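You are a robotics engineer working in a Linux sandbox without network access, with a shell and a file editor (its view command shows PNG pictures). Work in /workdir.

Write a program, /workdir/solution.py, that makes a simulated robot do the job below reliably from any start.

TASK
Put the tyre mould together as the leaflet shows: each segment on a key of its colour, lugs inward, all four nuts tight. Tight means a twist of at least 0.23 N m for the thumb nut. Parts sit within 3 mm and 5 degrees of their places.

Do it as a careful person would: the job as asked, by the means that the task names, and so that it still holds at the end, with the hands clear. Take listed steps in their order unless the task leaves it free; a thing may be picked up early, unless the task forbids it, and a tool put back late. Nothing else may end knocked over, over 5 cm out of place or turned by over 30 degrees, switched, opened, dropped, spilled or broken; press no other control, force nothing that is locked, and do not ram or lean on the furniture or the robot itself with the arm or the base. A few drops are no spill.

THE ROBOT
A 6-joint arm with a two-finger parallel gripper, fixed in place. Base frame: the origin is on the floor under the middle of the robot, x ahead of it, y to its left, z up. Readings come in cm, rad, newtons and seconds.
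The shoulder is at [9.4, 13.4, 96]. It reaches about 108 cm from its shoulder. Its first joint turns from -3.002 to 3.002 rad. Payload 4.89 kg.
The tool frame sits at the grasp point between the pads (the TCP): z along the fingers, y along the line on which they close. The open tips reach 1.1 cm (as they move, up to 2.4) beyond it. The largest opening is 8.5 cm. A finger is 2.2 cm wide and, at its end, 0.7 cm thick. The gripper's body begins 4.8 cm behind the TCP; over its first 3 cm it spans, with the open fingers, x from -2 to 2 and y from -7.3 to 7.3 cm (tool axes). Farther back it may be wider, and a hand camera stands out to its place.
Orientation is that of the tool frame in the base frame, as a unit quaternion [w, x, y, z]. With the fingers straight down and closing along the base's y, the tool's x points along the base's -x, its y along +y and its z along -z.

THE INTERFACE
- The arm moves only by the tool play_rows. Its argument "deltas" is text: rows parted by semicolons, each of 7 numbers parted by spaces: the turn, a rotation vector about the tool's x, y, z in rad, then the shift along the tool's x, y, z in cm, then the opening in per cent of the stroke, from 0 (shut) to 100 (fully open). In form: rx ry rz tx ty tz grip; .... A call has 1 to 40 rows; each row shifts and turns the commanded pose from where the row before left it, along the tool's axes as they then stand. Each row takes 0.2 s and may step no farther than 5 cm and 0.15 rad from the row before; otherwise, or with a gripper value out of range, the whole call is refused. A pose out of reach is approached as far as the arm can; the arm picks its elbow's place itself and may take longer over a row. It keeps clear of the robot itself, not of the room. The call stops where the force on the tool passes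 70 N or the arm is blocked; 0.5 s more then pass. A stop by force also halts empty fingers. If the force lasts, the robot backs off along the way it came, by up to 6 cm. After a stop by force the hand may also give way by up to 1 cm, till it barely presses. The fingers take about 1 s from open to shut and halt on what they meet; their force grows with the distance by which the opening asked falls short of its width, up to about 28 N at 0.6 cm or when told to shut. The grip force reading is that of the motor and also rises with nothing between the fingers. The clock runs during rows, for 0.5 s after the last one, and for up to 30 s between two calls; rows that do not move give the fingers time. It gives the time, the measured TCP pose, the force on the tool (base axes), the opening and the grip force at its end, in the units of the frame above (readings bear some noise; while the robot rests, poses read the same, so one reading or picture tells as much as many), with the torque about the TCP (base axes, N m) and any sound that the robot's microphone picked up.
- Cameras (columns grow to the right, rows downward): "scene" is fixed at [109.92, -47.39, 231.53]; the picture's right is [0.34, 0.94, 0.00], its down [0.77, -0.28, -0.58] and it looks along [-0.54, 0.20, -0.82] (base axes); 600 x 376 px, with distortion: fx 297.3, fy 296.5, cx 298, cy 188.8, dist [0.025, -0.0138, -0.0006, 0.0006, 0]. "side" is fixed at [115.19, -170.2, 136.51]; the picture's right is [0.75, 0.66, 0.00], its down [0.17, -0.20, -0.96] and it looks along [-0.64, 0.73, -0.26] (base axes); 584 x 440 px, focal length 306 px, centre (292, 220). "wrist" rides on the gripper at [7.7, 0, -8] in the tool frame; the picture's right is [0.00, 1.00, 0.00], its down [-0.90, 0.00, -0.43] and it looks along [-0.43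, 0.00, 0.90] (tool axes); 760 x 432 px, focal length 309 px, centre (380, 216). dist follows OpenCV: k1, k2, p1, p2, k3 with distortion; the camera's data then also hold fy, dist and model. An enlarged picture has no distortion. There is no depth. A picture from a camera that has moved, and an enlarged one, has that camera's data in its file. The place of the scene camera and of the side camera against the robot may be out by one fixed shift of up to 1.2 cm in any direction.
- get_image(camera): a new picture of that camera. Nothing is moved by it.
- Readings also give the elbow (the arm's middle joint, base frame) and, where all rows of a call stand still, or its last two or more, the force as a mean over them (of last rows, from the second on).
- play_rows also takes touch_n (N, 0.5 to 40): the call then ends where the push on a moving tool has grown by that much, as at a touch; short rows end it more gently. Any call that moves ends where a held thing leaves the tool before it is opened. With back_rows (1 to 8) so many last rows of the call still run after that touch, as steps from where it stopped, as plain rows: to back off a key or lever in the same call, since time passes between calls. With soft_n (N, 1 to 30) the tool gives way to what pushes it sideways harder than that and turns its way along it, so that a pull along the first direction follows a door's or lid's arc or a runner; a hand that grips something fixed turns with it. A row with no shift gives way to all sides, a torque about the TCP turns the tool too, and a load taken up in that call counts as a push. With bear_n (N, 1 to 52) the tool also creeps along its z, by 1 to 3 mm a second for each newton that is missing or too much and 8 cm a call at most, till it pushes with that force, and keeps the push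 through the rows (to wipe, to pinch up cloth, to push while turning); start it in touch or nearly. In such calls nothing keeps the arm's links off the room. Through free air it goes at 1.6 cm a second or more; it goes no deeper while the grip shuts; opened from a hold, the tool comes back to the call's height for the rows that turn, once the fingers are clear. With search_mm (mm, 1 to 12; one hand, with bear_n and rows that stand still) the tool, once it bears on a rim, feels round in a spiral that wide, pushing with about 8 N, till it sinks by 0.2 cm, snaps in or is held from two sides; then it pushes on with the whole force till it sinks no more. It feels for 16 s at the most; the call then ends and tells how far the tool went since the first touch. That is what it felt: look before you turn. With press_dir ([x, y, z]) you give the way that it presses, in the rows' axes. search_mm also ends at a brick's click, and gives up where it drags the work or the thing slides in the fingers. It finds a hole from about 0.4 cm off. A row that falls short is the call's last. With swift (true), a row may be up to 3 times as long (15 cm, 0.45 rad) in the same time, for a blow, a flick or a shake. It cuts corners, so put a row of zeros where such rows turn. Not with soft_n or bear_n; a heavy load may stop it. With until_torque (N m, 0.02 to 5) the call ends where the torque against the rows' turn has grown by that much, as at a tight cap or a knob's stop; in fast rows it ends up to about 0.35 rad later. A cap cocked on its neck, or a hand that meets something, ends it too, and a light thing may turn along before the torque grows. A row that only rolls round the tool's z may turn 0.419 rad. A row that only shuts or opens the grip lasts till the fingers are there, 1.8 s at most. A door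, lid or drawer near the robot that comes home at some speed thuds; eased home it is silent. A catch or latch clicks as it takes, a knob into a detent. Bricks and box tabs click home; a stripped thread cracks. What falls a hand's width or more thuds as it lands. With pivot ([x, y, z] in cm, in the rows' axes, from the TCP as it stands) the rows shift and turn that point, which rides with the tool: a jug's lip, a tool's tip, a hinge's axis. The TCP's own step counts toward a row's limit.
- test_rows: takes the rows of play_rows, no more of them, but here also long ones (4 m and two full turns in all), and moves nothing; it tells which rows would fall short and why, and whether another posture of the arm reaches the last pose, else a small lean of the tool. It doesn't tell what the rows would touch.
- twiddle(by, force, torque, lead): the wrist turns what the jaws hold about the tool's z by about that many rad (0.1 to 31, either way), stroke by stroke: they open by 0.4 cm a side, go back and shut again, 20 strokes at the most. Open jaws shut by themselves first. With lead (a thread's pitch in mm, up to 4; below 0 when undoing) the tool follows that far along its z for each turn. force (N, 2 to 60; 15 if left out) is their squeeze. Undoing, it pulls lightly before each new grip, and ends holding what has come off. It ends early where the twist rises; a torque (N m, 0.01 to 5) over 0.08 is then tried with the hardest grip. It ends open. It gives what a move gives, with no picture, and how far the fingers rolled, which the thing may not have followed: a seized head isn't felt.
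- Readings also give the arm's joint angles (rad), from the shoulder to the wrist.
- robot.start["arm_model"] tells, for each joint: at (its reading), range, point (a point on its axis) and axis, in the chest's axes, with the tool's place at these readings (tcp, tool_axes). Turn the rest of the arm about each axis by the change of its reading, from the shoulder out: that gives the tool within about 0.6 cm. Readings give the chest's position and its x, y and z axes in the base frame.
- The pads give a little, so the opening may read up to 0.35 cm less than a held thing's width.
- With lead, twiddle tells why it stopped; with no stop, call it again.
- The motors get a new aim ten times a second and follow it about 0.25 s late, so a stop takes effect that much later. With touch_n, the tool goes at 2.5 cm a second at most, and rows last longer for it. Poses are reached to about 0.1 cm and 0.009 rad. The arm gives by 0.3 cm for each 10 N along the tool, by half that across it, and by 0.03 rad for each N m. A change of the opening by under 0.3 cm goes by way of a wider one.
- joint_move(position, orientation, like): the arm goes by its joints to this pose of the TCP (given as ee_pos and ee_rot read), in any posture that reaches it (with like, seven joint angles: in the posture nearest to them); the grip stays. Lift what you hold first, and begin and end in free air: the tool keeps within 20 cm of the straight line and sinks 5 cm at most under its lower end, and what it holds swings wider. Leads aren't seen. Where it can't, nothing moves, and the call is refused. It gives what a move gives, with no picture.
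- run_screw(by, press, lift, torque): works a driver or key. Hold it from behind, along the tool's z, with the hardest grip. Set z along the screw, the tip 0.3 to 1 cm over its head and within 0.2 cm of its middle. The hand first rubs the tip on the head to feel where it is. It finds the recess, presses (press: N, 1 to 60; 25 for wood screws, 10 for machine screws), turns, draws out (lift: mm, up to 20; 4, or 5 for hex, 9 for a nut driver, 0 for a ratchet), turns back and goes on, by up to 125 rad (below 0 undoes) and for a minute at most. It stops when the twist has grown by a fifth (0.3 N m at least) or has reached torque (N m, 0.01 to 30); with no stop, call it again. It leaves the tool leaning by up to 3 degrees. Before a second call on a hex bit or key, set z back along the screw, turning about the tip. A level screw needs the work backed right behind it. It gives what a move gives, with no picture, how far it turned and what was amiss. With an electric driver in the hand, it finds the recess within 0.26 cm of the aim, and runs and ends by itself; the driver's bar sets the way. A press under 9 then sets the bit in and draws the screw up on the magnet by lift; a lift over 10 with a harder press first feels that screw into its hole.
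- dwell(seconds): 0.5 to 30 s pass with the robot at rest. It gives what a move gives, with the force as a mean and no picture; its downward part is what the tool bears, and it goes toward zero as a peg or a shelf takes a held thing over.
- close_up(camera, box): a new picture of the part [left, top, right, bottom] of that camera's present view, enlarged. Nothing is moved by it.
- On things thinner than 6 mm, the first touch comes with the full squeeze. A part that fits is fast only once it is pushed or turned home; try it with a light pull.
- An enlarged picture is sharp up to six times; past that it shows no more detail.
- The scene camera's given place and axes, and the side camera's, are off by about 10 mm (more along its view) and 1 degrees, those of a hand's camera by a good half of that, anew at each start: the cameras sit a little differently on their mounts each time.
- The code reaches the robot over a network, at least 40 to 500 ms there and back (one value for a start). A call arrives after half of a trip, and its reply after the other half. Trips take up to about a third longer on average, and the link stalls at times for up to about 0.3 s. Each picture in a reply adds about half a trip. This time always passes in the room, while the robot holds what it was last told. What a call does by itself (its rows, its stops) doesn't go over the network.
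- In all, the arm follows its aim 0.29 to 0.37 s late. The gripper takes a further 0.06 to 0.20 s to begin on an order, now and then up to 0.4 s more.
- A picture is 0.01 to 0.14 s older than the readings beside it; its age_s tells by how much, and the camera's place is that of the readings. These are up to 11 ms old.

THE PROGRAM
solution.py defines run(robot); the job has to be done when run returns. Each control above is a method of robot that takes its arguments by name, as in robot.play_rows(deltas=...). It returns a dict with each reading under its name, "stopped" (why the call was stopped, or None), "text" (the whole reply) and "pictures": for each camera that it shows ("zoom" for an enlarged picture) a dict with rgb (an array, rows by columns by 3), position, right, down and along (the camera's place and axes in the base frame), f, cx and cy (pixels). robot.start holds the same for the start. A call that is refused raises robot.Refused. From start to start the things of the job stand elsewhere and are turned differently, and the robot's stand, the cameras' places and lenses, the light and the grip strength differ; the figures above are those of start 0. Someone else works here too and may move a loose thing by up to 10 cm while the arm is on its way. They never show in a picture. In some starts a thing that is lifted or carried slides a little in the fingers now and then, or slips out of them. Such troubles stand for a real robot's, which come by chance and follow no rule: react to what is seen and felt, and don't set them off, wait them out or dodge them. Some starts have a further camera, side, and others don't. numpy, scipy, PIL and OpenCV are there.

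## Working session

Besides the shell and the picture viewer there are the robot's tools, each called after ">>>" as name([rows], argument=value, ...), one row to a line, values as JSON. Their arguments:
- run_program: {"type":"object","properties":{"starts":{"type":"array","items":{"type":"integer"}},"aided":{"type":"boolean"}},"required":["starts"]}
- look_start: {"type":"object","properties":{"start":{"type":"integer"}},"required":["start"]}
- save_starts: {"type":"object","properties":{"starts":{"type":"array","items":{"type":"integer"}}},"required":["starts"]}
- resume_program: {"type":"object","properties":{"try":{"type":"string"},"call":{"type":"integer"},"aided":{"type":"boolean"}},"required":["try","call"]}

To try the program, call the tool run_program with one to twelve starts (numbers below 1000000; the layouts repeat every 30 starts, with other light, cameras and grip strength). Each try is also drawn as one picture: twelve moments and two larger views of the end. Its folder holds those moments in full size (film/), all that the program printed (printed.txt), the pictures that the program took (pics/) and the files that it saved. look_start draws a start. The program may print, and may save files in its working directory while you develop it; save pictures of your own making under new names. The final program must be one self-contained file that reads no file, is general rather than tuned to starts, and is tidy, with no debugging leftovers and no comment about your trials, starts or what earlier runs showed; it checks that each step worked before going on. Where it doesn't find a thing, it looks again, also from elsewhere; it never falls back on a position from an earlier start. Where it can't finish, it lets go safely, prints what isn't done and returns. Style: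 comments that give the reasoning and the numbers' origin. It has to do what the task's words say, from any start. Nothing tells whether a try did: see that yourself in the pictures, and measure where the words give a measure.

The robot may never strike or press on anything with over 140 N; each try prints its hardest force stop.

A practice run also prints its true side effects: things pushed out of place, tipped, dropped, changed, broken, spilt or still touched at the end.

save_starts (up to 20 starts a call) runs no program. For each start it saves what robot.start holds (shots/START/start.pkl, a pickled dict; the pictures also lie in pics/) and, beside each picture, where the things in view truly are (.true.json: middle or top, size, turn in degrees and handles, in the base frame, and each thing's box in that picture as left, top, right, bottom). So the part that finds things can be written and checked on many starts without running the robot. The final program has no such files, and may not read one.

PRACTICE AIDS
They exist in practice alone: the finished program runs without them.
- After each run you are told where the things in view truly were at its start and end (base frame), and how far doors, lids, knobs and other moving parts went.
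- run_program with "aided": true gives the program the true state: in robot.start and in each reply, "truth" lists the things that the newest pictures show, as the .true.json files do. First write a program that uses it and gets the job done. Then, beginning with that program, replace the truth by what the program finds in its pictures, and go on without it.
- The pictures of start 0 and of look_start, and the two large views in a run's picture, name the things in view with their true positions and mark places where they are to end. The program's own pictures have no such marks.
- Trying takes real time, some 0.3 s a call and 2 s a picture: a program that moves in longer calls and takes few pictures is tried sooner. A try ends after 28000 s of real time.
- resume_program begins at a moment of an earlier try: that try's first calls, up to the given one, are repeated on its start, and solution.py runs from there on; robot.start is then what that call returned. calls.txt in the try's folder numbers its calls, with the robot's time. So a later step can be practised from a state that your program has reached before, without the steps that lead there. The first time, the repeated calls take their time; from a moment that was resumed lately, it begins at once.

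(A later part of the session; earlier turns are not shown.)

```bash
cd /workdir; cat src/c_solid.py src/d_parts.py src/e_view.py
```

```text
# ----------------------------------------------------------------------------------------
# Models of the parts: edges to match in pictures, skin points for colour and for clearance
# ----------------------------------------------------------------------------------------
GREY, RED, BLUE, COPPER, BRASS, BLACK, WOOD, BOARD, TAKEN = range(9)
CREASE = np.cos(0.35)  # faces that meet at more than 20 degrees show a line


def spread(a, b, spacing):
    """Points at the middles of equal steps from a to b."""
    count = max(1, int(round(norm(b - a) / spacing)))
    return a + (np.arange(count)[:, None] + 0.5) / count * (b - a)


class Solid:
    """A rigid part, built up from turned and convex pieces."""

    def __init__(self, name, spacing):
        self.name, self.spacing = name, spacing
        self.edge_rows, self.skin_rows, self.pieces = [], [], []
        self.outlines = {}
        self.round = False

    def add_edge(self, points, along, normal_a, normal_b, sharp):
        columns = np.broadcast_arrays(points, along, normal_a, normal_b)
        self.edge_rows.append(np.hstack([*columns, np.full((len(columns[0]), 1), sharp)]))

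    def add_skin(self, points, normal, colour):
        self.skin_rows.append(np.hstack([*np.broadcast_arrays(points, normal), np.full((len(points), 1), colour)]))

    def lathe(self, profile, colour, at=(0, 0, 0), span=np.pi):
        """Turns an anticlockwise (radius, height) polygon about z, from -span to span."""
        profile, at = np.array(profile, float), np.array(at, float)
        ahead = np.roll(profile, -1, 0)
        ways = unit(ahead - profile)
        normals = ways[:, ::-1] * [1, -1]

        def lift(rz, angle):
            return rz[..., :1] * heading(angle) + rz[..., 1:] * Z

        def around(radius, spacing):
            count = max(int(2 * span * radius / spacing), int(2 * span))
            return ((np.arange(count) + 0.5) / count * 2 - 1) * span

        for p, q, way, normal, before in zip(profile, ahead, ways, normals, np.roll(normals, 1, 0)):
            if p[0] > 0 and normal @ before < CREASE:
                a = around(p[0], self.spacing)
                self.add_edge(at + lift(p, a), heading(a + np.pi / 2), lift(before, a), lift(normal, a), True)
            if p[0] == 0 and q[0] == 0:
                continue
            for s in spread(p, q, self.spacing):
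                if abs(normal[0]) > 0.5:
                    a = around(1, 0.09)
                    half = (a[1] - a[0]) / 2
                    self.add_edge(at + lift(s, a), lift(way, a), lift(normal, a - half), lift(normal, a + half), False)
                if span < np.pi:
                    for end in np.array([[-span], [span]]):
                        cap = heading(end + np.sign(end) * np.pi / 2)
                        self.add_edge(at + lift(s, end), lift(way, end), lift(normal, end), cap, True)
            for s in spread(p, q, 1.5 * self.spacing):
                a = around(s[0], 1.5 * self.spacing)
                self.add_skin(at + lift(s, a), lift(normal, a), colour)

        def contains(points):
            d = points - at
            r, z = np.hypot(d[:, 0], d[:, 1]), d[:, 2]
            inside = np.zeros(len(d), bool)
            for (r0, z0), (r1, z1) in zip(profile, ahead):
                if z0 != z1:
                    inside ^= ((z0 > z) != (z1 > z)) & (r < r0 + (z - z0) * (r1 - r0) / (z1 - z0))
            return inside & (np.abs(azimuth(d)) <= span)

        self.pieces.append(contains)

    def block(self, corners, colour):
        """Adds the convex hull of some corners."""
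        hull = ConvexHull(corners)
        for i, (triangle, plane) in enumerate(zip(hull.simplices, hull.equations)):
            a, b, c = hull.points[triangle]
            for k, j in enumerate(hull.neighbors[i]):
                bend = plane[:3] @ hull.equations[j, :3]
                if j > i and bend < 0.999:
                    p, q = hull.points[np.delete(triangle, k)]
                    self.add_edge(spread(p, q, self.spacing), unit(q - p), plane[:3], hull.equations[j, :3],
                                  bend < CREASE)
            count = int(norm(np.cross(b - a, c - a)) / (2 * self.spacing) ** 2) + 1
            weights = np.random.default_rng(i).dirichlet([1.5] * 3, count)
            self.add_skin(weights @ [a, b, c], plane[:3], colour)

        def contains(points):
            inside = np.all((points > hull.min_bound) & (points < hull.max_bound), 1)
            inside[inside] = (points[inside] @ hull.equations[:, :3].T + hull.equations[:, 3]).max(1) < 0
            return inside

        self.pieces.append(contains)

    def line(self, corners, normal):
        """A line drawn on a face: a label's border, or the mouth of a slot or hole."""
        for p, q in zip(corners, corners[1:]):
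            self.add_edge(spread(p, q, self.spacing / 2), unit(q - p), normal, normal, True)

    def finish(self, middle):
        """Moves the origin to 'middle' and tabulates which space the part fills."""
        self.middle = np.array(middle, float)
        edges, skin = np.vstack(self.edge_rows), np.vstack(self.skin_rows)
        self.edge_points = edges[:, :3] - middle
        self.edge_ways, self.normal_a, self.normal_b = edges[:, 3:6], edges[:, 6:9], edges[:, 9:12]
        self.sharp = edges[:, 12] > 0
        self.skin, self.skin_normals, self.colours = skin[:, :3] - middle, skin[:, 3:6], skin[:, 6].astype(int)
        self.cloud = np.vstack([self.edge_points[self.sharp], self.skin])
        self.radius = norm(self.cloud).max()
        self.voxel = max(0.06, self.radius / 110)
        self.corner = self.cloud.min(0) - 0.3
        axes = [np.arange(lo, hi + 0.3, self.voxel) for lo, hi in zip(self.corner, self.cloud.max(0))]
        cells = np.stack(np.meshgrid(*axes, indexing="ij"), -1)
        filled = np.any([piece(cells.reshape(-1, 3) + middle) for piece in self.pieces], 0)
        # One layer is peeled off, so that a point on the surface never hides itself.
        self.filled = ndimage.binary_erosion(filled.reshape(cells.shape[:3]))
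        self.shell = cells[filled.reshape(self.filled.shape) & ~self.filled]
        self.bulk = np.random.default_rng(0).choice(cells[self.filled], 400)
        return self

    def holds(self, points):
        cells = np.clip(((points - self.corner) / self.voxel + 0.5).astype(int), 0, np.array(self.filled.shape) - 1)
        return self.filled[cells[..., 0], cells[..., 1], cells[..., 2]]

    def hides(self, points, eye):
        """Which points the part hides from an eye; all in its own frame."""
        steps = np.arange(0.1, 2 * self.radius, max(0.12, self.radius / 30))
        return self.holds(points[:, None] + unit(eye - points)[:, None] * steps[:, None]).any(1)

    def outline(self, eye, fineness=18):
        """Edge points, their directions and the skin's indices that an eye (in the part's frame) sees."""
        key = (fineness, *np.round(np.append(unit(eye), np.log(norm(eye)) / 4) * fineness))
        if key not in self.outlines:
            rays = eye - self.edge_points
            a, b = (rays * self.normal_a).sum(1) > 0, (rays * self.normal_b).sum(1) > 0
            edges = np.flatnonzero(np.where(self.sharp, a | b, a ^ b))
            edges = edges[~self.hides(self.edge_points[edges], eye)]
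            skin = np.flatnonzero((unit(eye - self.skin) * self.skin_normals).sum(1) > 0.3)
            skin = skin[~self.hides(self.skin[skin], eye)]
            self.outlines[key] = edges, skin
        edges, skin = self.outlines[key]
        return self.edge_points[edges], self.edge_ways[edges], skin


def turned(name, profile, colour, spacing):
    part = Solid(name, spacing)
    part.lathe(profile, colour)
    part.round = True
    return part.finish((0, 0, max(z for _, z in profile) / 2))


def make_segment(name, colour, lugs, lug_swing, crest, root):
    part = Solid(name, 0.3)
    span = np.radians(22.3)
    part.lathe([(6.5, 0), (8.8, 0), (8.8, 4.1), (8.5, 4.4), (6.5, 4.4)], GREY, span=span)
    for middle in lugs:
        for end in (0.8, 3.85):
            corners = [r * heading(np.radians(middle + lean + side * width / 2)) + z * Z
                       for r, width in ((6.0, crest), (6.55, root))
                       for z, lean in ((end, lug_swing), (2.3, -lug_swing)) for side in (-1, 1)]
            part.block(corners, GREY)
    label = np.array([(x, y, 4.41) for x, y in ((6.8, -0.7), (8.3, -0.7), (8.3, 0.7), (6.8, 0.7), (6.8, -0.7))])
    part.line(label, Z)
    part.skin_rows = [rows[(rows[:, 2] < 4.39) | (np.abs(rows[:, 1]) > 0.8)] for rows in part.skin_rows]
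    part.add_skin(np.array([(x, y, 4.41) for x in (7.15, 7.55, 7.95) for y in (-0.35, 0, 0.35)]), Z, colour)
    for x, normal in ((6.49, -X), (8.79, X)):
        part.line(np.array([(x, -0.43, 0), (x, -0.43, 0.55), (x, 0.43, 0.55), (x, 0.43, 0)]), normal)
    return part.finish((7.55, 0, 2.2))


def make_bed():
    part = Solid("bed", 0.5)
    part.block([(x * half, y * half, z) for x in (-1, 1) for y in (-1, 1)
                for half, z in ((11, -1.8), (11, -0.1), (10.9, 0))], GREY)
    part.lathe([(0, 0), (0.8, 0), (0.8, 3.8), (0.6, 4.0), (0, 4.0)], GREY)
    key = np.array([(x, s * y, z) for x in (6.55, 8.8) for s in (-1, 1) for y, z in ((0.4, 0), (0.4, 0.35), (0.25, 0.5))])
    for k in range(8):
        part.block(key @ rot(k * np.pi / 4 * Z).T, (RED, BLUE)[k % 2])
    for stud in STUDS:
        part.lathe([(0, 0), (0.4, 0), (0.4, 6.9), (0.3, 7.0), (0, 7.0)], GREY, at=stud)
    return part.finish((0, 0, 0))


def make_upper_plate():
    part = Solid("upper plate", 0.5)
    part.lathe([(0, 0), (8.4, 0), (8.4, 0.6), (2.0, 0.6), (2.0, 2.5), (1.9, 2.6), (0, 2.6)], GREY)
    circle = heading(np.linspace(0, 2 * np.pi, 25))
    for radius in (5.92, 6.4):
        part.line(radius * heading(np.linspace(0, 2 * np.pi, 61)) + 0.6 * Z, Z)
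    for stud in STUDS:
        rim = np.vstack([stud + 1.2 * circle, 0.6 * stud + 1.2 * circle])
        part.block(np.vstack([rim, rim + 0.6 * Z]), GREY)
        part.line(stud + 0.48 * circle + 0.6 * Z, Z)
    return part.finish((0, 0, 1.3))


STUDS = 11.4 * heading((np.arange(4) + 0.5) * np.pi / 2)
BED, UPPER = make_bed(), make_upper_plate()
COARSE = make_segment("coarse segment", RED, (-11, 11), 4.5, 5.5, 9.3)
FINE = make_segment("fine segment", BLUE, (-14.8, 0, 14.8), 3.3, 3.7, 5.8)
LOWER = turned("lower plate", [(0.8, 0), (6.47, 0), (6.4, 0.65), (2.42, 0.75), (2.33, 2.2), (0.8, 2.2)], GREY, 0.3)
CORE = turned("bead core", [(0.98, 0), (2.5, 0), (2.7, 0.2), (2.7, 2.0), (2.5, 2.2), (0.98, 2.2), (0.83, 2.05),
                            (0.83, 0.15)], BRASS, 0.25)
RING = turned("closing ring", [(9.13, 0), (10.03, 0), (10.03, 2.4), (9.13, 2.4), (8.85, 2.0), (8.85, 0.4)], BLACK, 0.6)
BUSH = turned("bush", [(0.53, 0), (0.9, 0), (0.9, 4.4), (0.53, 4.4), (0.44, 4.3), (0.44, 0.1)], COPPER, 0.17)
NUT = turned("thumb nut", [(0.4, 0), (0.85, 0), (0.85, 0.8), (1.3, 0.8), (1.36, 0.86), (1.36, 1.94), (1.3, 2.0),
                           (0.4, 2.0)], GREY, 0.17)


# ----------------------------------------------------------------------------------------
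# Pictures
# ----------------------------------------------------------------------------------------
# The hand camera's stated place on the tool; how far it really is off is calibrated.
CAMERA = pose((7.7, 0, -8), np.array([(0, 1, 0), (-0.903, 0, -0.4296), (-0.4296, 0, 0.903)]).T)
WIDTH, HEIGHT, FOCAL = 760, 432, 309.3


def finger_size(up, gap):
    """Half the width, and the thickness, of a finger with its links, so far up from its tip."""
    # It is 0.8 cm thick at its tip and 1.35 cm behind that; its knuckle stands out by 3.1 cm.
    return np.interp(up, (3.5, 4.5), (1.1, 2.0)), np.interp(up, (0.5, 0.7, 5.0, 9.0), (0.8, 1.35, 3.2, 7.3 - gap / 2))


def finger_clearance(points, gap):
    """Rough distance of points (tool frame) from the fingers and their links; below 0 is inside."""
    x, out = np.abs(points[..., 0]), np.abs(points[..., 1]) - gap / 2
    up = fingertip(gap) - points[..., 2]
    half_width, thick = finger_size(up, gap)
    inner = np.interp(up, (4.5, 4.8 + fingertip(gap)), (0.0, -gap / 2 - 1))
    return np.max([x - half_width, out - thick, inner - out, -up], 0)


def chroma(rgb):
    """Log ratios red/green and green/blue, and log brightness: light and colour cast only shift these."""
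    logs = np.log(rgb + 10)
    return np.stack([logs[..., 0] - logs[..., 1], logs[..., 1] - logs[..., 2], logs.mean(-1)], -1)


class View:
    """A picture from the hand camera."""
    OFFSETS = np.arange(-7, 8, dtype=np.float32)

    def __init__(self, picture, gap, mount, grey):
        self.source = picture, gap, mount, grey  # a twentieth of the memory that the view comes to need
        self.rgb = np.asarray(picture["rgb"], np.float32)
        self.focal, self.centre = picture["f"], np.array([picture["cx"], picture["cy"]])
        axes = np.stack([picture["right"], picture["down"], picture["along"]], 1)
        self.stated = pose(picture["position"], Rotation.from_matrix(axes).as_matrix())
        self.tool = self.stated @ inv(CAMERA)
        self.gap, self.grey, self.levels = gap, grey, {}
        # Depth of the things already known. It takes the points behind it; with no margin, all in its outline.
        self.known, self.margin = np.full((HEIGHT, WIDTH), 1e3, np.float32), -0.8
        self.set_mount(mount)

    def set_mount(self, mount):
        self.camera = self.stated @ mount
        self.eye, self.to_camera = self.camera[:3, 3], inv(self.camera)

    @cached_property
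    def gripper(self):
        """Depth of the gripper on a coarse grid, to tell which points it hides."""
        v, u = np.mgrid[4:HEIGHT:8, 4:WIDTH:8]
        rays = np.dstack([(np.dstack([u, v]) - self.centre) / self.focal, np.ones(u.shape)])
        depths = np.arange(3.0, 17.0, 0.35)
        hit = finger_clearance(apply(inv(self.tool) @ self.camera, rays[:, :, None] * depths[:, None]), self.gap) < 0.1
        return ndimage.minimum_filter(np.where(hit.any(2), depths[hit.argmax(2)], np.inf), 3)

    def project(self, points):
        local = apply(self.to_camera, points)
        depth = np.maximum(local[..., 2], 1e-3)
        return local[..., :2] * (self.focal / depth)[..., None] + self.centre, depth

    def shows(self, uv, depth):
        u, v = uv[..., 0], uv[..., 1]
        framed = (u > 3) & (u < WIDTH - 3) & (v > 3) & (v < HEIGHT - 3)
        return framed & (depth < self.gripper[(v * framed).astype(int) // 8, (u * framed).astype(int) // 8])

    def pixels(self, points):
        """Rows and columns of points, whether the picture shows them, and whether a known thing has taken them."""
        uv, depth = self.project(points)
        seen = self.shows(uv, depth)
        v, u = (uv[..., 1] * seen).astype(int), (uv[..., 0] * seen).astype(int)
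        return v, u, seen, self.known[v, u] < depth + self.margin

    def claim(self, things):
        """Marks things in the picture, so that their edges and colours speak for nothing else."""
        for thing in things:
            uv, depth = self.project(thing.cloud)
            layer = np.full_like(self.known, 1e3)
            for k in np.argsort(-depth):
                if depth[k] > 3 and np.abs(uv[k] - (WIDTH / 2, HEIGHT / 2)).max() < WIDTH:
                    cv2.circle(layer, uv[k].astype(int), int(thing.solid.spacing * self.focal / depth[k]) + 1, depth[k], -1)
            self.known = np.minimum(self.known, layer)
        return self

    def colours_at(self, points):
        v, u, seen, taken = self.pixels(points)
        return np.where(taken, TAKEN, self.colours[v, u]), seen

    @cached_property
    def colours(self):
        """Each pixel's colour class. The limits lie between the materials' values against the bed's grey."""
        a, b, light = np.moveaxis(chroma(cv2.GaussianBlur(self.rgb, (0, 0), 0.7)) - self.grey, -1, 0)
        return np.select([(a > 0.33) & (b < 0.22), (b < -0.38) & (light > -0.55), (b > 0.2) & (b - 1.5 * a > 0.2),
                          (b > 0.44) & (a > 0.22) | (light < -0.55) & (b > 0.1), light < -0.6,
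                          (a > 0.11) & (b > 0.21), (a < -0.14) & (b < -0.13) & (light < 0.2)],
                         [RED, BLUE, BRASS, COPPER, BLACK, WOOD, BOARD], GREY).astype(np.uint8)

    @cached_property
    def field(self):
        """For each of 8 directions, how near each pixel is to an edge across that direction (0 to 1)."""
        gx, gy = self.gradients(int(self.focal > 1.2 * FOCAL))
        xx, xy, yy = (gx * gx).sum(2), (gx * gy).sum(2), (gy * gy).sum(2)
        layers = []
        for c, s, _ in heading(np.arange(8) * np.pi / 8).astype(np.float32):
            power = c * c * xx + 2 * c * s * xy + s * s * yy
            strength = power / (3 + power) * (power / (xx + yy + 1e-6)) ** 6
            layers.append(cv2.resize(cv2.GaussianBlur(cv2.dilate(strength, np.ones((3, 3))), (0, 0), 1.0), (WIDTH, HEIGHT)))
        return np.array(layers, np.float16)

    def gradients(self, level):
        """Colour gradients of the picture shrunk by 2 ** level, in units of what counts as an edge."""
        if level not in self.levels:
            small = cv2.resize(self.rgb, None, fx=0.5 ** level, fy=0.5 ** level, interpolation=cv2.INTER_AREA)
            small = cv2.GaussianBlur(small, (0, 0), 0.8)
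            gx, gy = (cv2.Sobel(small, cv2.CV_32F, k, 1 - k, scale=1 / 8) for k in (1, 0))
            size = np.sqrt((gx ** 2 + gy ** 2).sum(2))
            # An edge must stand out from the grain, and by 2.5 % from the brightness around it.
            floor = np.maximum(2.5 * np.median(size), 0.025 * cv2.blur(norm(small), (5, 5)))[..., None] + 0.3
            self.levels[level] = gx / floor, gy / floor
        return self.levels[level]

    def match(self, points, ways, reach):
        """Looks across each model edge for picture edges within about 'reach' cm.

        Returns the points in sight, how each would move across its edge in the picture (per cm
        of motion), how far it should move (cm), and how strong the evidence for that is."""
        uv, depth = self.project(points)
        along = self.project(points + 0.01 * ways)[0] - uv
        _, _, seen, taken = self.pixels(points)
        seen &= ~taken & (norm(along) > 0.003 * self.focal / depth)
        if seen.sum() < 3:
            return None
        points, uv, depth, across = points[seen], uv[seen], depth[seen], unit(along[seen])[:, ::-1] * [1, -1]
        scale = self.focal / np.median(depth)
        level = int(np.clip(np.log2(reach * scale / 1.3), 0, 3))
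        sigma = np.clip(reach * scale / 2 ** level, 0.9, 3.5)
        at = (uv / 2 ** level - 0.5)[:, None] + across[:, None] * self.OFFSETS[:, None]
        gx, gy = (cv2.remap(g, at.astype(np.float32), None, cv2.INTER_LINEAR) for g in self.gradients(level))
        nx, ny = across[:, :1, None], across[:, 1:, None]
        power, total = ((gx * nx + gy * ny) ** 2).sum(2), (gx ** 2 + gy ** 2).sum(2) + 1e-6
        size = np.sqrt(power)
        left, middle, right = size[:, :-2], size[:, 1:-1], size[:, 2:]
        peak = (middle > left) & (middle >= right)
        offsets = self.OFFSETS[1:-1] + peak * (right - left) / np.maximum(2 * (2 * middle - left - right), 1e-6)
        strength = (power / (1 + power) * (power / total) ** 6)[:, 1:-1]
        votes = peak * strength * np.exp(-0.5 * (offsets / sigma) ** 2)
        pixel = 2 ** level * depth / self.focal
        error = (votes * offsets).sum(1) / (votes.sum(1) + 1e-9) * pixel
        motion = np.column_stack([across, -(across * (uv - self.centre)).sum(1) / self.focal]) @ self.camera[:3, :3].T
        return points, motion, error, votes.max(1), sigma * pixel


# Rounds of a fit: from a seed within about 0.4 cm, and from a pose known to about 0.15 cm.
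WIDE_FIT = (0.4, 0.3, 0.25, 0.2, 0.15, 0.1, 0.07, 0.05, 0.04, 0.03, 0.03)
CLOSE_FIT = WIDE_FIT[4:]


def matches(views, solid, T, reach):
    for view in views:
        points, ways, _ = solid.outline(apply(inv(T), view.eye))
        found = view.match(apply(T, points), ways @ T[:3, :3].T, reach)
        if found:
            yield view, *found


def fit(views, solid, T, reaches, slack=(1.0, 1.0, 1.0, 0.3, 0.3, 0.3), axes=np.eye(3), prior=None):
    """Draws a pose onto the pictures' edges, looking less far at each round.

    'slack' is how far (cm and rad, along and about the axes) it may stray from the prior.
    Returns the pose and the share of the model's edges that were found."""
    prior = T if prior is None else prior
    frame = np.kron(np.eye(2), axes)
    stiffness = frame @ np.diag(np.array(slack, float) ** -2) @ frame.T
    score = 0.0
    for reach in reaches:
        H = stiffness.copy()
        g = stiffness @ np.append(prior[:3, 3] - T[:3, 3], rotvec(prior[:3, :3] @ T[:3, :3].T))
        found = []
        for _, points, motion, error, votes, sigma in matches(views, solid, T, reach):
            J = np.hstack([motion, np.cross(points - T[:3, 3], motion)])
            # Neighbouring points err together, so each counts as a third of a measurement.
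            weighted = J.T * (votes / sigma ** 2 / 3)
            H, g = H + weighted @ J, g + weighted @ error
            found.append(votes)
        if not found:
            return T, 0.0
        step = np.linalg.solve(H, g)
        T = pose(T[:3, 3] + step[:3], rot(step[3:]) @ T[:3, :3])
        score = np.concatenate(found).sum() / (sum(map(len, found)) + 10)
    return T, score


def measure(views, solid, T, tight, loose, axes=np.eye(3)):
    """Fits a pose near to what is expected, unless a freer fit shows clearly more of the part's edges."""
    best, score = fit(views, solid, T, WIDE_FIT, tight, axes)
    starts = [T] + [shifted(T, side * slack * axis) for slack, axis in zip(loose, axes.T) for side in (-1, 1) if score < 0.4]
    free, free_score = max((fit(views, solid, start, WIDE_FIT, loose, axes) for start in starts), key=lambda pair: pair[1])
    return (free, free_score) if free_score > score + 0.04 else (best, score)
```

```bash
cd /workdir; cat src/f_detect.py src/g_grasp.py
```

```text
# ----------------------------------------------------------------------------------------
# Finding parts
# ----------------------------------------------------------------------------------------
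# How well a pixel's class (columns, GREY to TAKEN) suits a part's colour (rows, GREY to BLACK).
SUITS = np.array([[1.0, 0.3, 0.3, 0.3, 0.0, 0.5, 0.0, 0.0, 0.0],
                  [0.0, 1.0, 0.0, 0.2, 0.0, 0.0, 0.0, 0.0, 0.0],
                  [0.0, 0.0, 1.0, 0.0, 0.0, 0.2, 0.0, 0.3, 0.0],
                  [0.2, 0.8, 0.0, 1.0, 0.8, 0.8, 0.3, 0.0, 0.0],
                  [0.0, 0.0, 0.0, 0.4, 1.0, 0.2, 0.0, 0.0, 0.0],
                  [0.3, 0.0, 0.0, 0.3, 0.0, 1.0, 0.0, 0.0, 0.0]])
CELL = 0.3

# The ways each part can lie: its own direction that points up, and the headings to try.
ANY_HEADING, ONE_HEADING = np.arange(30) * np.pi / 15, [0.0]
SEGMENT_RESTS = [(Z, ANY_HEADING), (X, ANY_HEADING), (-X, ANY_HEADING)]
RESTS = {RING: [(Z, ONE_HEADING)],
         UPPER: [(Z, np.arange(24) * np.pi / 48)],
         LOWER: [(Z, ONE_HEADING)],
         CORE: [(Z, ONE_HEADING), (X, ANY_HEADING[:15])],
         COARSE: SEGMENT_RESTS,
         FINE: SEGMENT_RESTS,
         BUSH: [(Z, ONE_HEADING), (X, ANY_HEADING[:15]), (unit(X + 0.7 * Z), ANY_HEADING), (unit(X + 3 * Z), ANY_HEADING[::2])],
         NUT: [(Z, ONE_HEADING), (-Z, ONE_HEADING), (X, ANY_HEADING[::2]), (unit(X + 0.62 * Z), ANY_HEADING[::2]),
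               (unit(X + 3 * Z), ANY_HEADING[::4])]}


def any_rests(solid):
    """Ways of lying about 25 degrees apart, for a part that leans on something."""
    ups = [np.sin(slope) * heading(np.array(angle)) + np.cos(slope) * Z for slope in np.radians(np.arange(0, 181, 22.5))
           for angle in np.linspace(0, 2 * np.pi, 1 if solid.round else int(12 * np.sin(slope)) + 1, endpoint=False)]
    return [(up, ANY_HEADING[::2]) for up in ups if up[2] > (0.6 if solid.radius > 6 else -2)]


def resting_on(up):
    """A turn that makes a part's direction 'up' point upward."""
    return rot(swing(up, Z)) if up[2] > -0.999 else rot(np.pi * X)


class Thing:
    def __init__(self, solid, T, score=1.0):
        self.solid, self.T, self.score = solid, T, score

    @property
    def position(self):
        return self.T[:3, 3]

    @property
    def cloud(self):
        return apply(self.T, self.solid.cloud)

    def resembles(self, other):
        axes = (self.T[:3, :3] * other.T[:3, :3]).sum(0)[2 if self.solid.round else 0:]
        return self.solid is other.solid and norm(self.position - other.position) < 1.5 and axes.min() > 0.85

    def overlaps(self, other):
        return any(a.solid.holds(apply(inv(a.T) @ b.T, b.solid.bulk)).mean() > 0.12
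                   for a, b in ((self, other), (other, self)))


def evidence(views, solid, R, positions, edges=True, may_hide=False):
    """For a part turned by R, at each position: the share of its edges, and of its colours, that the views show.

    What known things hide of it counts against it, unless it is meant to sit among them."""
    centre, sums = positions.mean(0), np.zeros((3, 2, len(positions)))
    for view in views:
        points, ways, skin = solid.outline((view.eye - centre) @ R, 4)
        # Bare metal mirrors the bench in its sides, so only its upper faces tell its colour.
        label = np.isin(solid.colours[skin], (RED, BLUE))
        plain = ~label & ((solid.colours[skin] != GREY) | (solid.skin_normals[skin] @ R[2] > 0.6))
        for k, chosen in ((1, skin[plain]), (2, skin[label])):
            chosen = chosen[::len(chosen) // 20 + 1]
            found, seen = view.colours_at(positions[:, None] + solid.skin[chosen] @ R.T)
            seen &= (found != TAKEN) | (not may_hide)
            sums[k] += (SUITS[solid.colours[chosen], found] * seen).sum(1), seen.sum(1)
        if edges:
            every = len(points) // 60 + 1
            points, ways = points[::every] @ R.T, ways[::every] @ R.T
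            along = view.project(centre + points + 0.01 * ways)[0] - view.project(centre + points)[0]
            layer = np.round(azimuth(along) * 8 / np.pi + 4).astype(int) % 8
            v, u, seen, taken = view.pixels(positions[:, None] + points)
            sums[0] += (view.field[layer, v, u] * (seen & ~taken)).sum(1), seen.sum(1)
    label = (sums[2, 0] + 4) / (sums[2, 1] + 5)
    return sums[0, 0] / (sums[0, 1] + 20), sums[1, 0] / (sums[1, 1] + 1) * (0.4 + 0.6 * label)


def judge(views, solid, T, reach=0.08, may_hide=False):
    """How well a pose is borne out: the share of edges found (0 to about 0.8), less for wrong colours."""
    votes = np.concatenate([np.zeros(20)] + [found[4] for found in matches(views, solid, T, reach)])
    return votes.mean() * evidence(views, solid, T[:3, :3], T[None, :3, 3], False, may_hide)[1][0]


def best_views(views, point, count=4):
    """The views that see a point from nearest overhead."""
    seeing = [view for view in views if view.pixels(point + 1.5 * np.array([X, -X, Y, -Y]))[2].sum() >= 2]
    return sorted(seeing, key=lambda view: -unit(view.eye - point)[2])[:count]


def colour_counts(views, points):
    """For each point, how many views see it in each colour class."""
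    counts = np.zeros((*points.shape[:-1], TAKEN + 1), np.float32)
    for view in views:
        found, seen = view.colours_at(points)
        counts += (found[..., None] == np.arange(TAKEN + 1)) & seen[..., None]
    return counts


def grown(mask, radius):
    return ndimage.distance_transform_edt(~mask) <= radius / CELL if mask.any() else mask


def opened(mask, radius):
    """What is left of a mask of cells where a disc of that radius fits into it."""
    return grown(ndimage.distance_transform_edt(mask) > radius / CELL, radius)


def likely_cells(views, solid, R, cells, allowed):
    """Cells round which a part's upper side would have its colour in most views."""
    level = np.median(solid.skin[solid.skin_normals @ R[2] > 0.6] @ R[2])
    radius = {RING: 9.6, UPPER: 7.0, LOWER: 5.0, CORE: 1.0}.get(solid, 0.6)
    counts, needed = np.zeros((*allowed.shape, TAKEN + 1), np.float32), grown(allowed, radius + CELL)
    counts[needed] = colour_counts(views, cells[needed] + level * Z)
    size = int(radius / CELL + 0.5)
    circle = cv2.circle(np.zeros((2 * size + 1,) * 2, np.float32), (size, size), size, 1)
    suits, seen = (cv2.filter2D(counts @ weights.astype(np.float32), -1, circle / circle.sum())
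                   for weights in (SUITS[np.bincount(solid.colours).argmax()], np.ones(TAKEN + 1)))
    return allowed & (suits > 0.55 * seen) & (seen > 0.8)


def find_seeds(views, solid, rests, cells, allowed, relief):
    """Rough poses, best first, of a part that rests on the relief over an allowed cell."""
    seeds, floor = [], relief.under(cells, 1)
    for up, headings in rests:
        rest = resting_on(up)
        likely = likely_cells(views, solid, rest, floor + (0.2 - (solid.cloud @ up).min()) * Z, allowed)
        patches, _ = ndimage.label(likely)
        rows, columns = np.nonzero(likely)
        tiles = patches[likely] * 10000 + rows // 40 * 100 + columns // 40
        for tile in np.unique(tiles):
            spots = cells[likely][tiles == tile]
            near = best_views(views, spots.mean(0) + 2 * Z)
            for angle in headings if near and len(spots) > 2 else ():
                R = rot(angle * Z) @ rest
                positions = relief.resting(solid.cloud[::len(solid.cloud) // 80] @ R.T, spots)
                positions = np.vstack([positions + lift * Z for lift in (-0.45, 0, 0.45)])
                scores = np.prod(evidence(near, solid, R, positions), 0)
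                for _ in range(3):
                    best = scores.argmax()
                    seeds.append((scores[best], pose(positions[best], R)))
                    scores[norm(positions - positions[best]) < max(2, solid.radius)] = 0
    return [T for score, T in sorted(seeds, key=lambda seed: -seed[0]) if score > 0.12]


def follow_up(views, solid, seeds, per_place):
    """Fits the best seeds; several at each place, since one may have the part the wrong way round."""
    found, tried = [], []
    for T in seeds:
        rivals = [other for other in tried if norm(other.position - T[:3, 3]) < 0.7 * solid.radius]
        if len(rivals) >= per_place or any(Thing(solid, T).resembles(other) for other in rivals):
            continue
        tried.append(Thing(solid, T))
        near = best_views(views, T[:3, 3])
        scale = 1.5 if solid.radius > 3 else 1
        T, _ = fit(near, solid, T, scale * np.array([0.3, 0.3, 0.25, 0.2, 0.2, 0.15, 0.15, 0.1, 0.1, 0.07, 0.05, 0.05]))
        found.append(Thing(solid, T, judge(near, solid, T)))
        if len(found) >= 5 * per_place:
            break
    return found


def choose(candidates, wanted, least):
    """The best candidates that do not stand in each other's place, at most as many of a kind as are wanted."""
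    chosen = []
    for thing in sorted(candidates, key=lambda thing: -thing.score):
        if (thing.score > least and sum(other.solid is thing.solid for other in chosen) < wanted[thing.solid]
                and not any(thing.overlaps(other) for other in chosen)):
            chosen.append(thing)
    return chosen


# ----------------------------------------------------------------------------------------
# Choosing grasps
# ----------------------------------------------------------------------------------------
@lru_cache(None)
def hand_points(width, opening):
    """Points (tool frame) round all that the hand sweeps while it shuts from 'opening' to 'width'."""
    def box(xs, ys, z):
        return np.array([(x, side * y, z) for x in xs for y in ys for side in (-1, 1)])

    points = []
    for up in np.append(np.arange(0, 2.2, 0.35), np.arange(2.6, 9.5, 0.6)):
        half_width, outer = finger_size(up, opening)
        inner = width / 2 + 0.15 if up < 6 else 0
        ys = np.linspace(inner, opening / 2 + outer, 7)
        points.append(box(np.linspace(-half_width, half_width, 7 if up == 0 else 3), ys, fingertip(width) - up))
    circle = heading(np.linspace(0, 2 * np.pi, 30))
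    points += [4.6 * circle - back * Z for back in np.arange(8, 24, 1.5)]
    # The camera, with 1 cm to spare because its real place differs from the stated one.
    points += [CAMERA[:3, 3] + 2.6 * (np.cos(a) * circle + np.sin(a) * Z) for a in np.linspace(-1.2, 1.5, 7)]
    return np.vstack(points)


class Grasp:
    """A hold on a part: the pads close along 'across' on a point, with the tips 'depth' past it."""

    def __init__(self, point, along, across, width, depth, cost=0.0, final=True):
        R = np.stack([np.cross(across, along), across, along], 1)
        self.tool = pose(point + (depth - fingertip(width)) * along, R)
        self.width, self.cost, self.final = width, cost, final


def grasps_from_above(radius, angles, height, width, leans=(0, -0.15, 0.15, -0.3, 0.3)):
    """Holds with the tips down to 'height' and the pads closing along a radius of the part's axis."""
    return [Grasp(radius * heading(angle) + (height + 1.1 * abs(np.tan(lean))) * Z,
                  rot(lean * heading(angle)) @ -Z, side * heading(angle), width, 0, 6 * abs(lean) + 3 * abs(angle))
            for angle in np.array(angles, float) for lean in leans for side in (-1, 1)]


def slanted_grasps(point, width, exact, slants=(25, 35, 45, 55, 65, 80, 90, 100)):
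    """Holds that slant between a part's axis and its side, to take it lying and set it down upright.

    Those from the side or beyond only serve to get it out of a corner."""
    return [Grasp(np.array(point, float), rot(way * np.radians(slant) * Y) @ -Z, side * Y, width, depth, 3 - depth,
                  exact and slant < 70)
            for slant in slants for way in (-1, 1) for side in (-1, 1) for depth in (-0.1, 0.25, 0.7)]


def segment_grasps():
    holds = []
    for height, cost in ((2.1, 0), (2.5, 1.5), (2.9, 5)):
        for grasp in grasps_from_above(7.35, (0, -0.1, 0.1, -0.17, 0.17), height, 2.9):
            grasp.tool, grasp.cost = shifted(grasp.tool, -FINE.middle), grasp.cost + cost
            holds.append(grasp)
    # A lying segment has one curved face on the bench; it is held by its outer corners.
    return holds + slanted_grasps((0.6, 0, 0), 6.7, False)


GRASPS = {LOWER: grasps_from_above(0, [0], -0.1, 4.8),
          UPPER: grasps_from_above(0, np.arange(12) * np.pi / 12, -0.45, 4.0),
          CORE: grasps_from_above(0, [0], -0.5, 5.4) + slanted_grasps((0, 0, 0), 5.4, False),
          RING: grasps_from_above(9.44, [0], -0.9, 1.2, [0]),
          COARSE: segment_grasps(),
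          FINE: segment_grasps(),
          BUSH: grasps_from_above(0, [0], 0.5, 1.8) + slanted_grasps((0, 0, 0.8), 1.8, True),
          NUT: grasps_from_above(0, [0], -0.2, 2.8, [0]) + slanted_grasps((0, 0, 0.4), 2.8, True)
          + slanted_grasps((0, 0, 0.4), 2.8, False, (115, 125, 135, 145))}


def equivalents(solid, T, count=24):
    """The poses that a part's symmetry makes the same as T."""
    if not solid.round:
        return [T]
    flips = [np.eye(3), rot(np.pi * X)] if solid in (BUSH, CORE) else [np.eye(3)]
    # Counting turns from the horizontal makes sure that a lying part gets a level grip.
    level = azimuth(T[2, :2]) if np.sin(tilt(T)) > 0.05 else 0.0
    return [T @ pose(R=rot((level + angle) * Z) @ flip) for angle in np.arange(count) * 2 * np.pi / count for flip in flips]


class Relief:
    """Heights of everything on the bench, seen from above: the hand comes down on it from there."""
    STEP, SIZE = 0.15, 1000
    # What it costs to come within 0, 0.15, 0.45, 0.9 and 1.8 cm of something.
    MARGINS = ((0, 40), (1, 8), (3, 3), (6, 1), (12, 0.3))

    def __init__(self, centre, heights):
        self.corner, self.heights = centre[:2] - self.STEP * self.SIZE / 2, heights
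        self.centre = centre

    def cells(self, points):
        index = np.clip(((points[..., :2] - self.corner) / self.STEP + 0.5).astype(int), 0, self.SIZE - 1)
        return index[..., 1], index[..., 0]

    def with_things(self, things):
        heights = self.heights.copy()
        for thing in things:
            points = apply(thing.T, thing.solid.shell)
            np.maximum.at(heights, self.cells(points), points[:, 2].astype(np.float32))
        return Relief(self.centre, cv2.morphologyEx(heights, cv2.MORPH_CLOSE, np.ones((3, 3))))

    @cached_property
    def widened(self):
        return [cv2.dilate(self.heights, cv2.getStructuringElement(cv2.MORPH_ELLIPSE, (2 * margin + 1,) * 2))
                for margin, _ in self.MARGINS]

    def under(self, points, margin=0):
        """The points put on the relief; 'margin' picks one of the MARGINS."""
        return points * (1, 1, 0) + self.widened[margin][self.cells(points)][..., None] * Z

    def resting(self, cloud, spots):
        """Where a cloud's origin comes to rest when it is let down over each spot."""
        return spots * (1, 1, 0) + (self.heights[self.cells(spots[:, None] + cloud)] - cloud[:, 2]).max(1)[:, None] * Z

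    def crowding(self, points):
        """A cost that grows as points come near anything; over 40 they run into it."""
        cells = self.cells(points)
        depths = [(heights[cells] - points[:, 2]).max() + 0.1 for heights in self.widened]
        return sum(cost * np.clip(depth / 0.3, 0, 1) for depth, (_, cost) in zip(depths, self.MARGINS)) + 5 * max(depths[0], 0)
```

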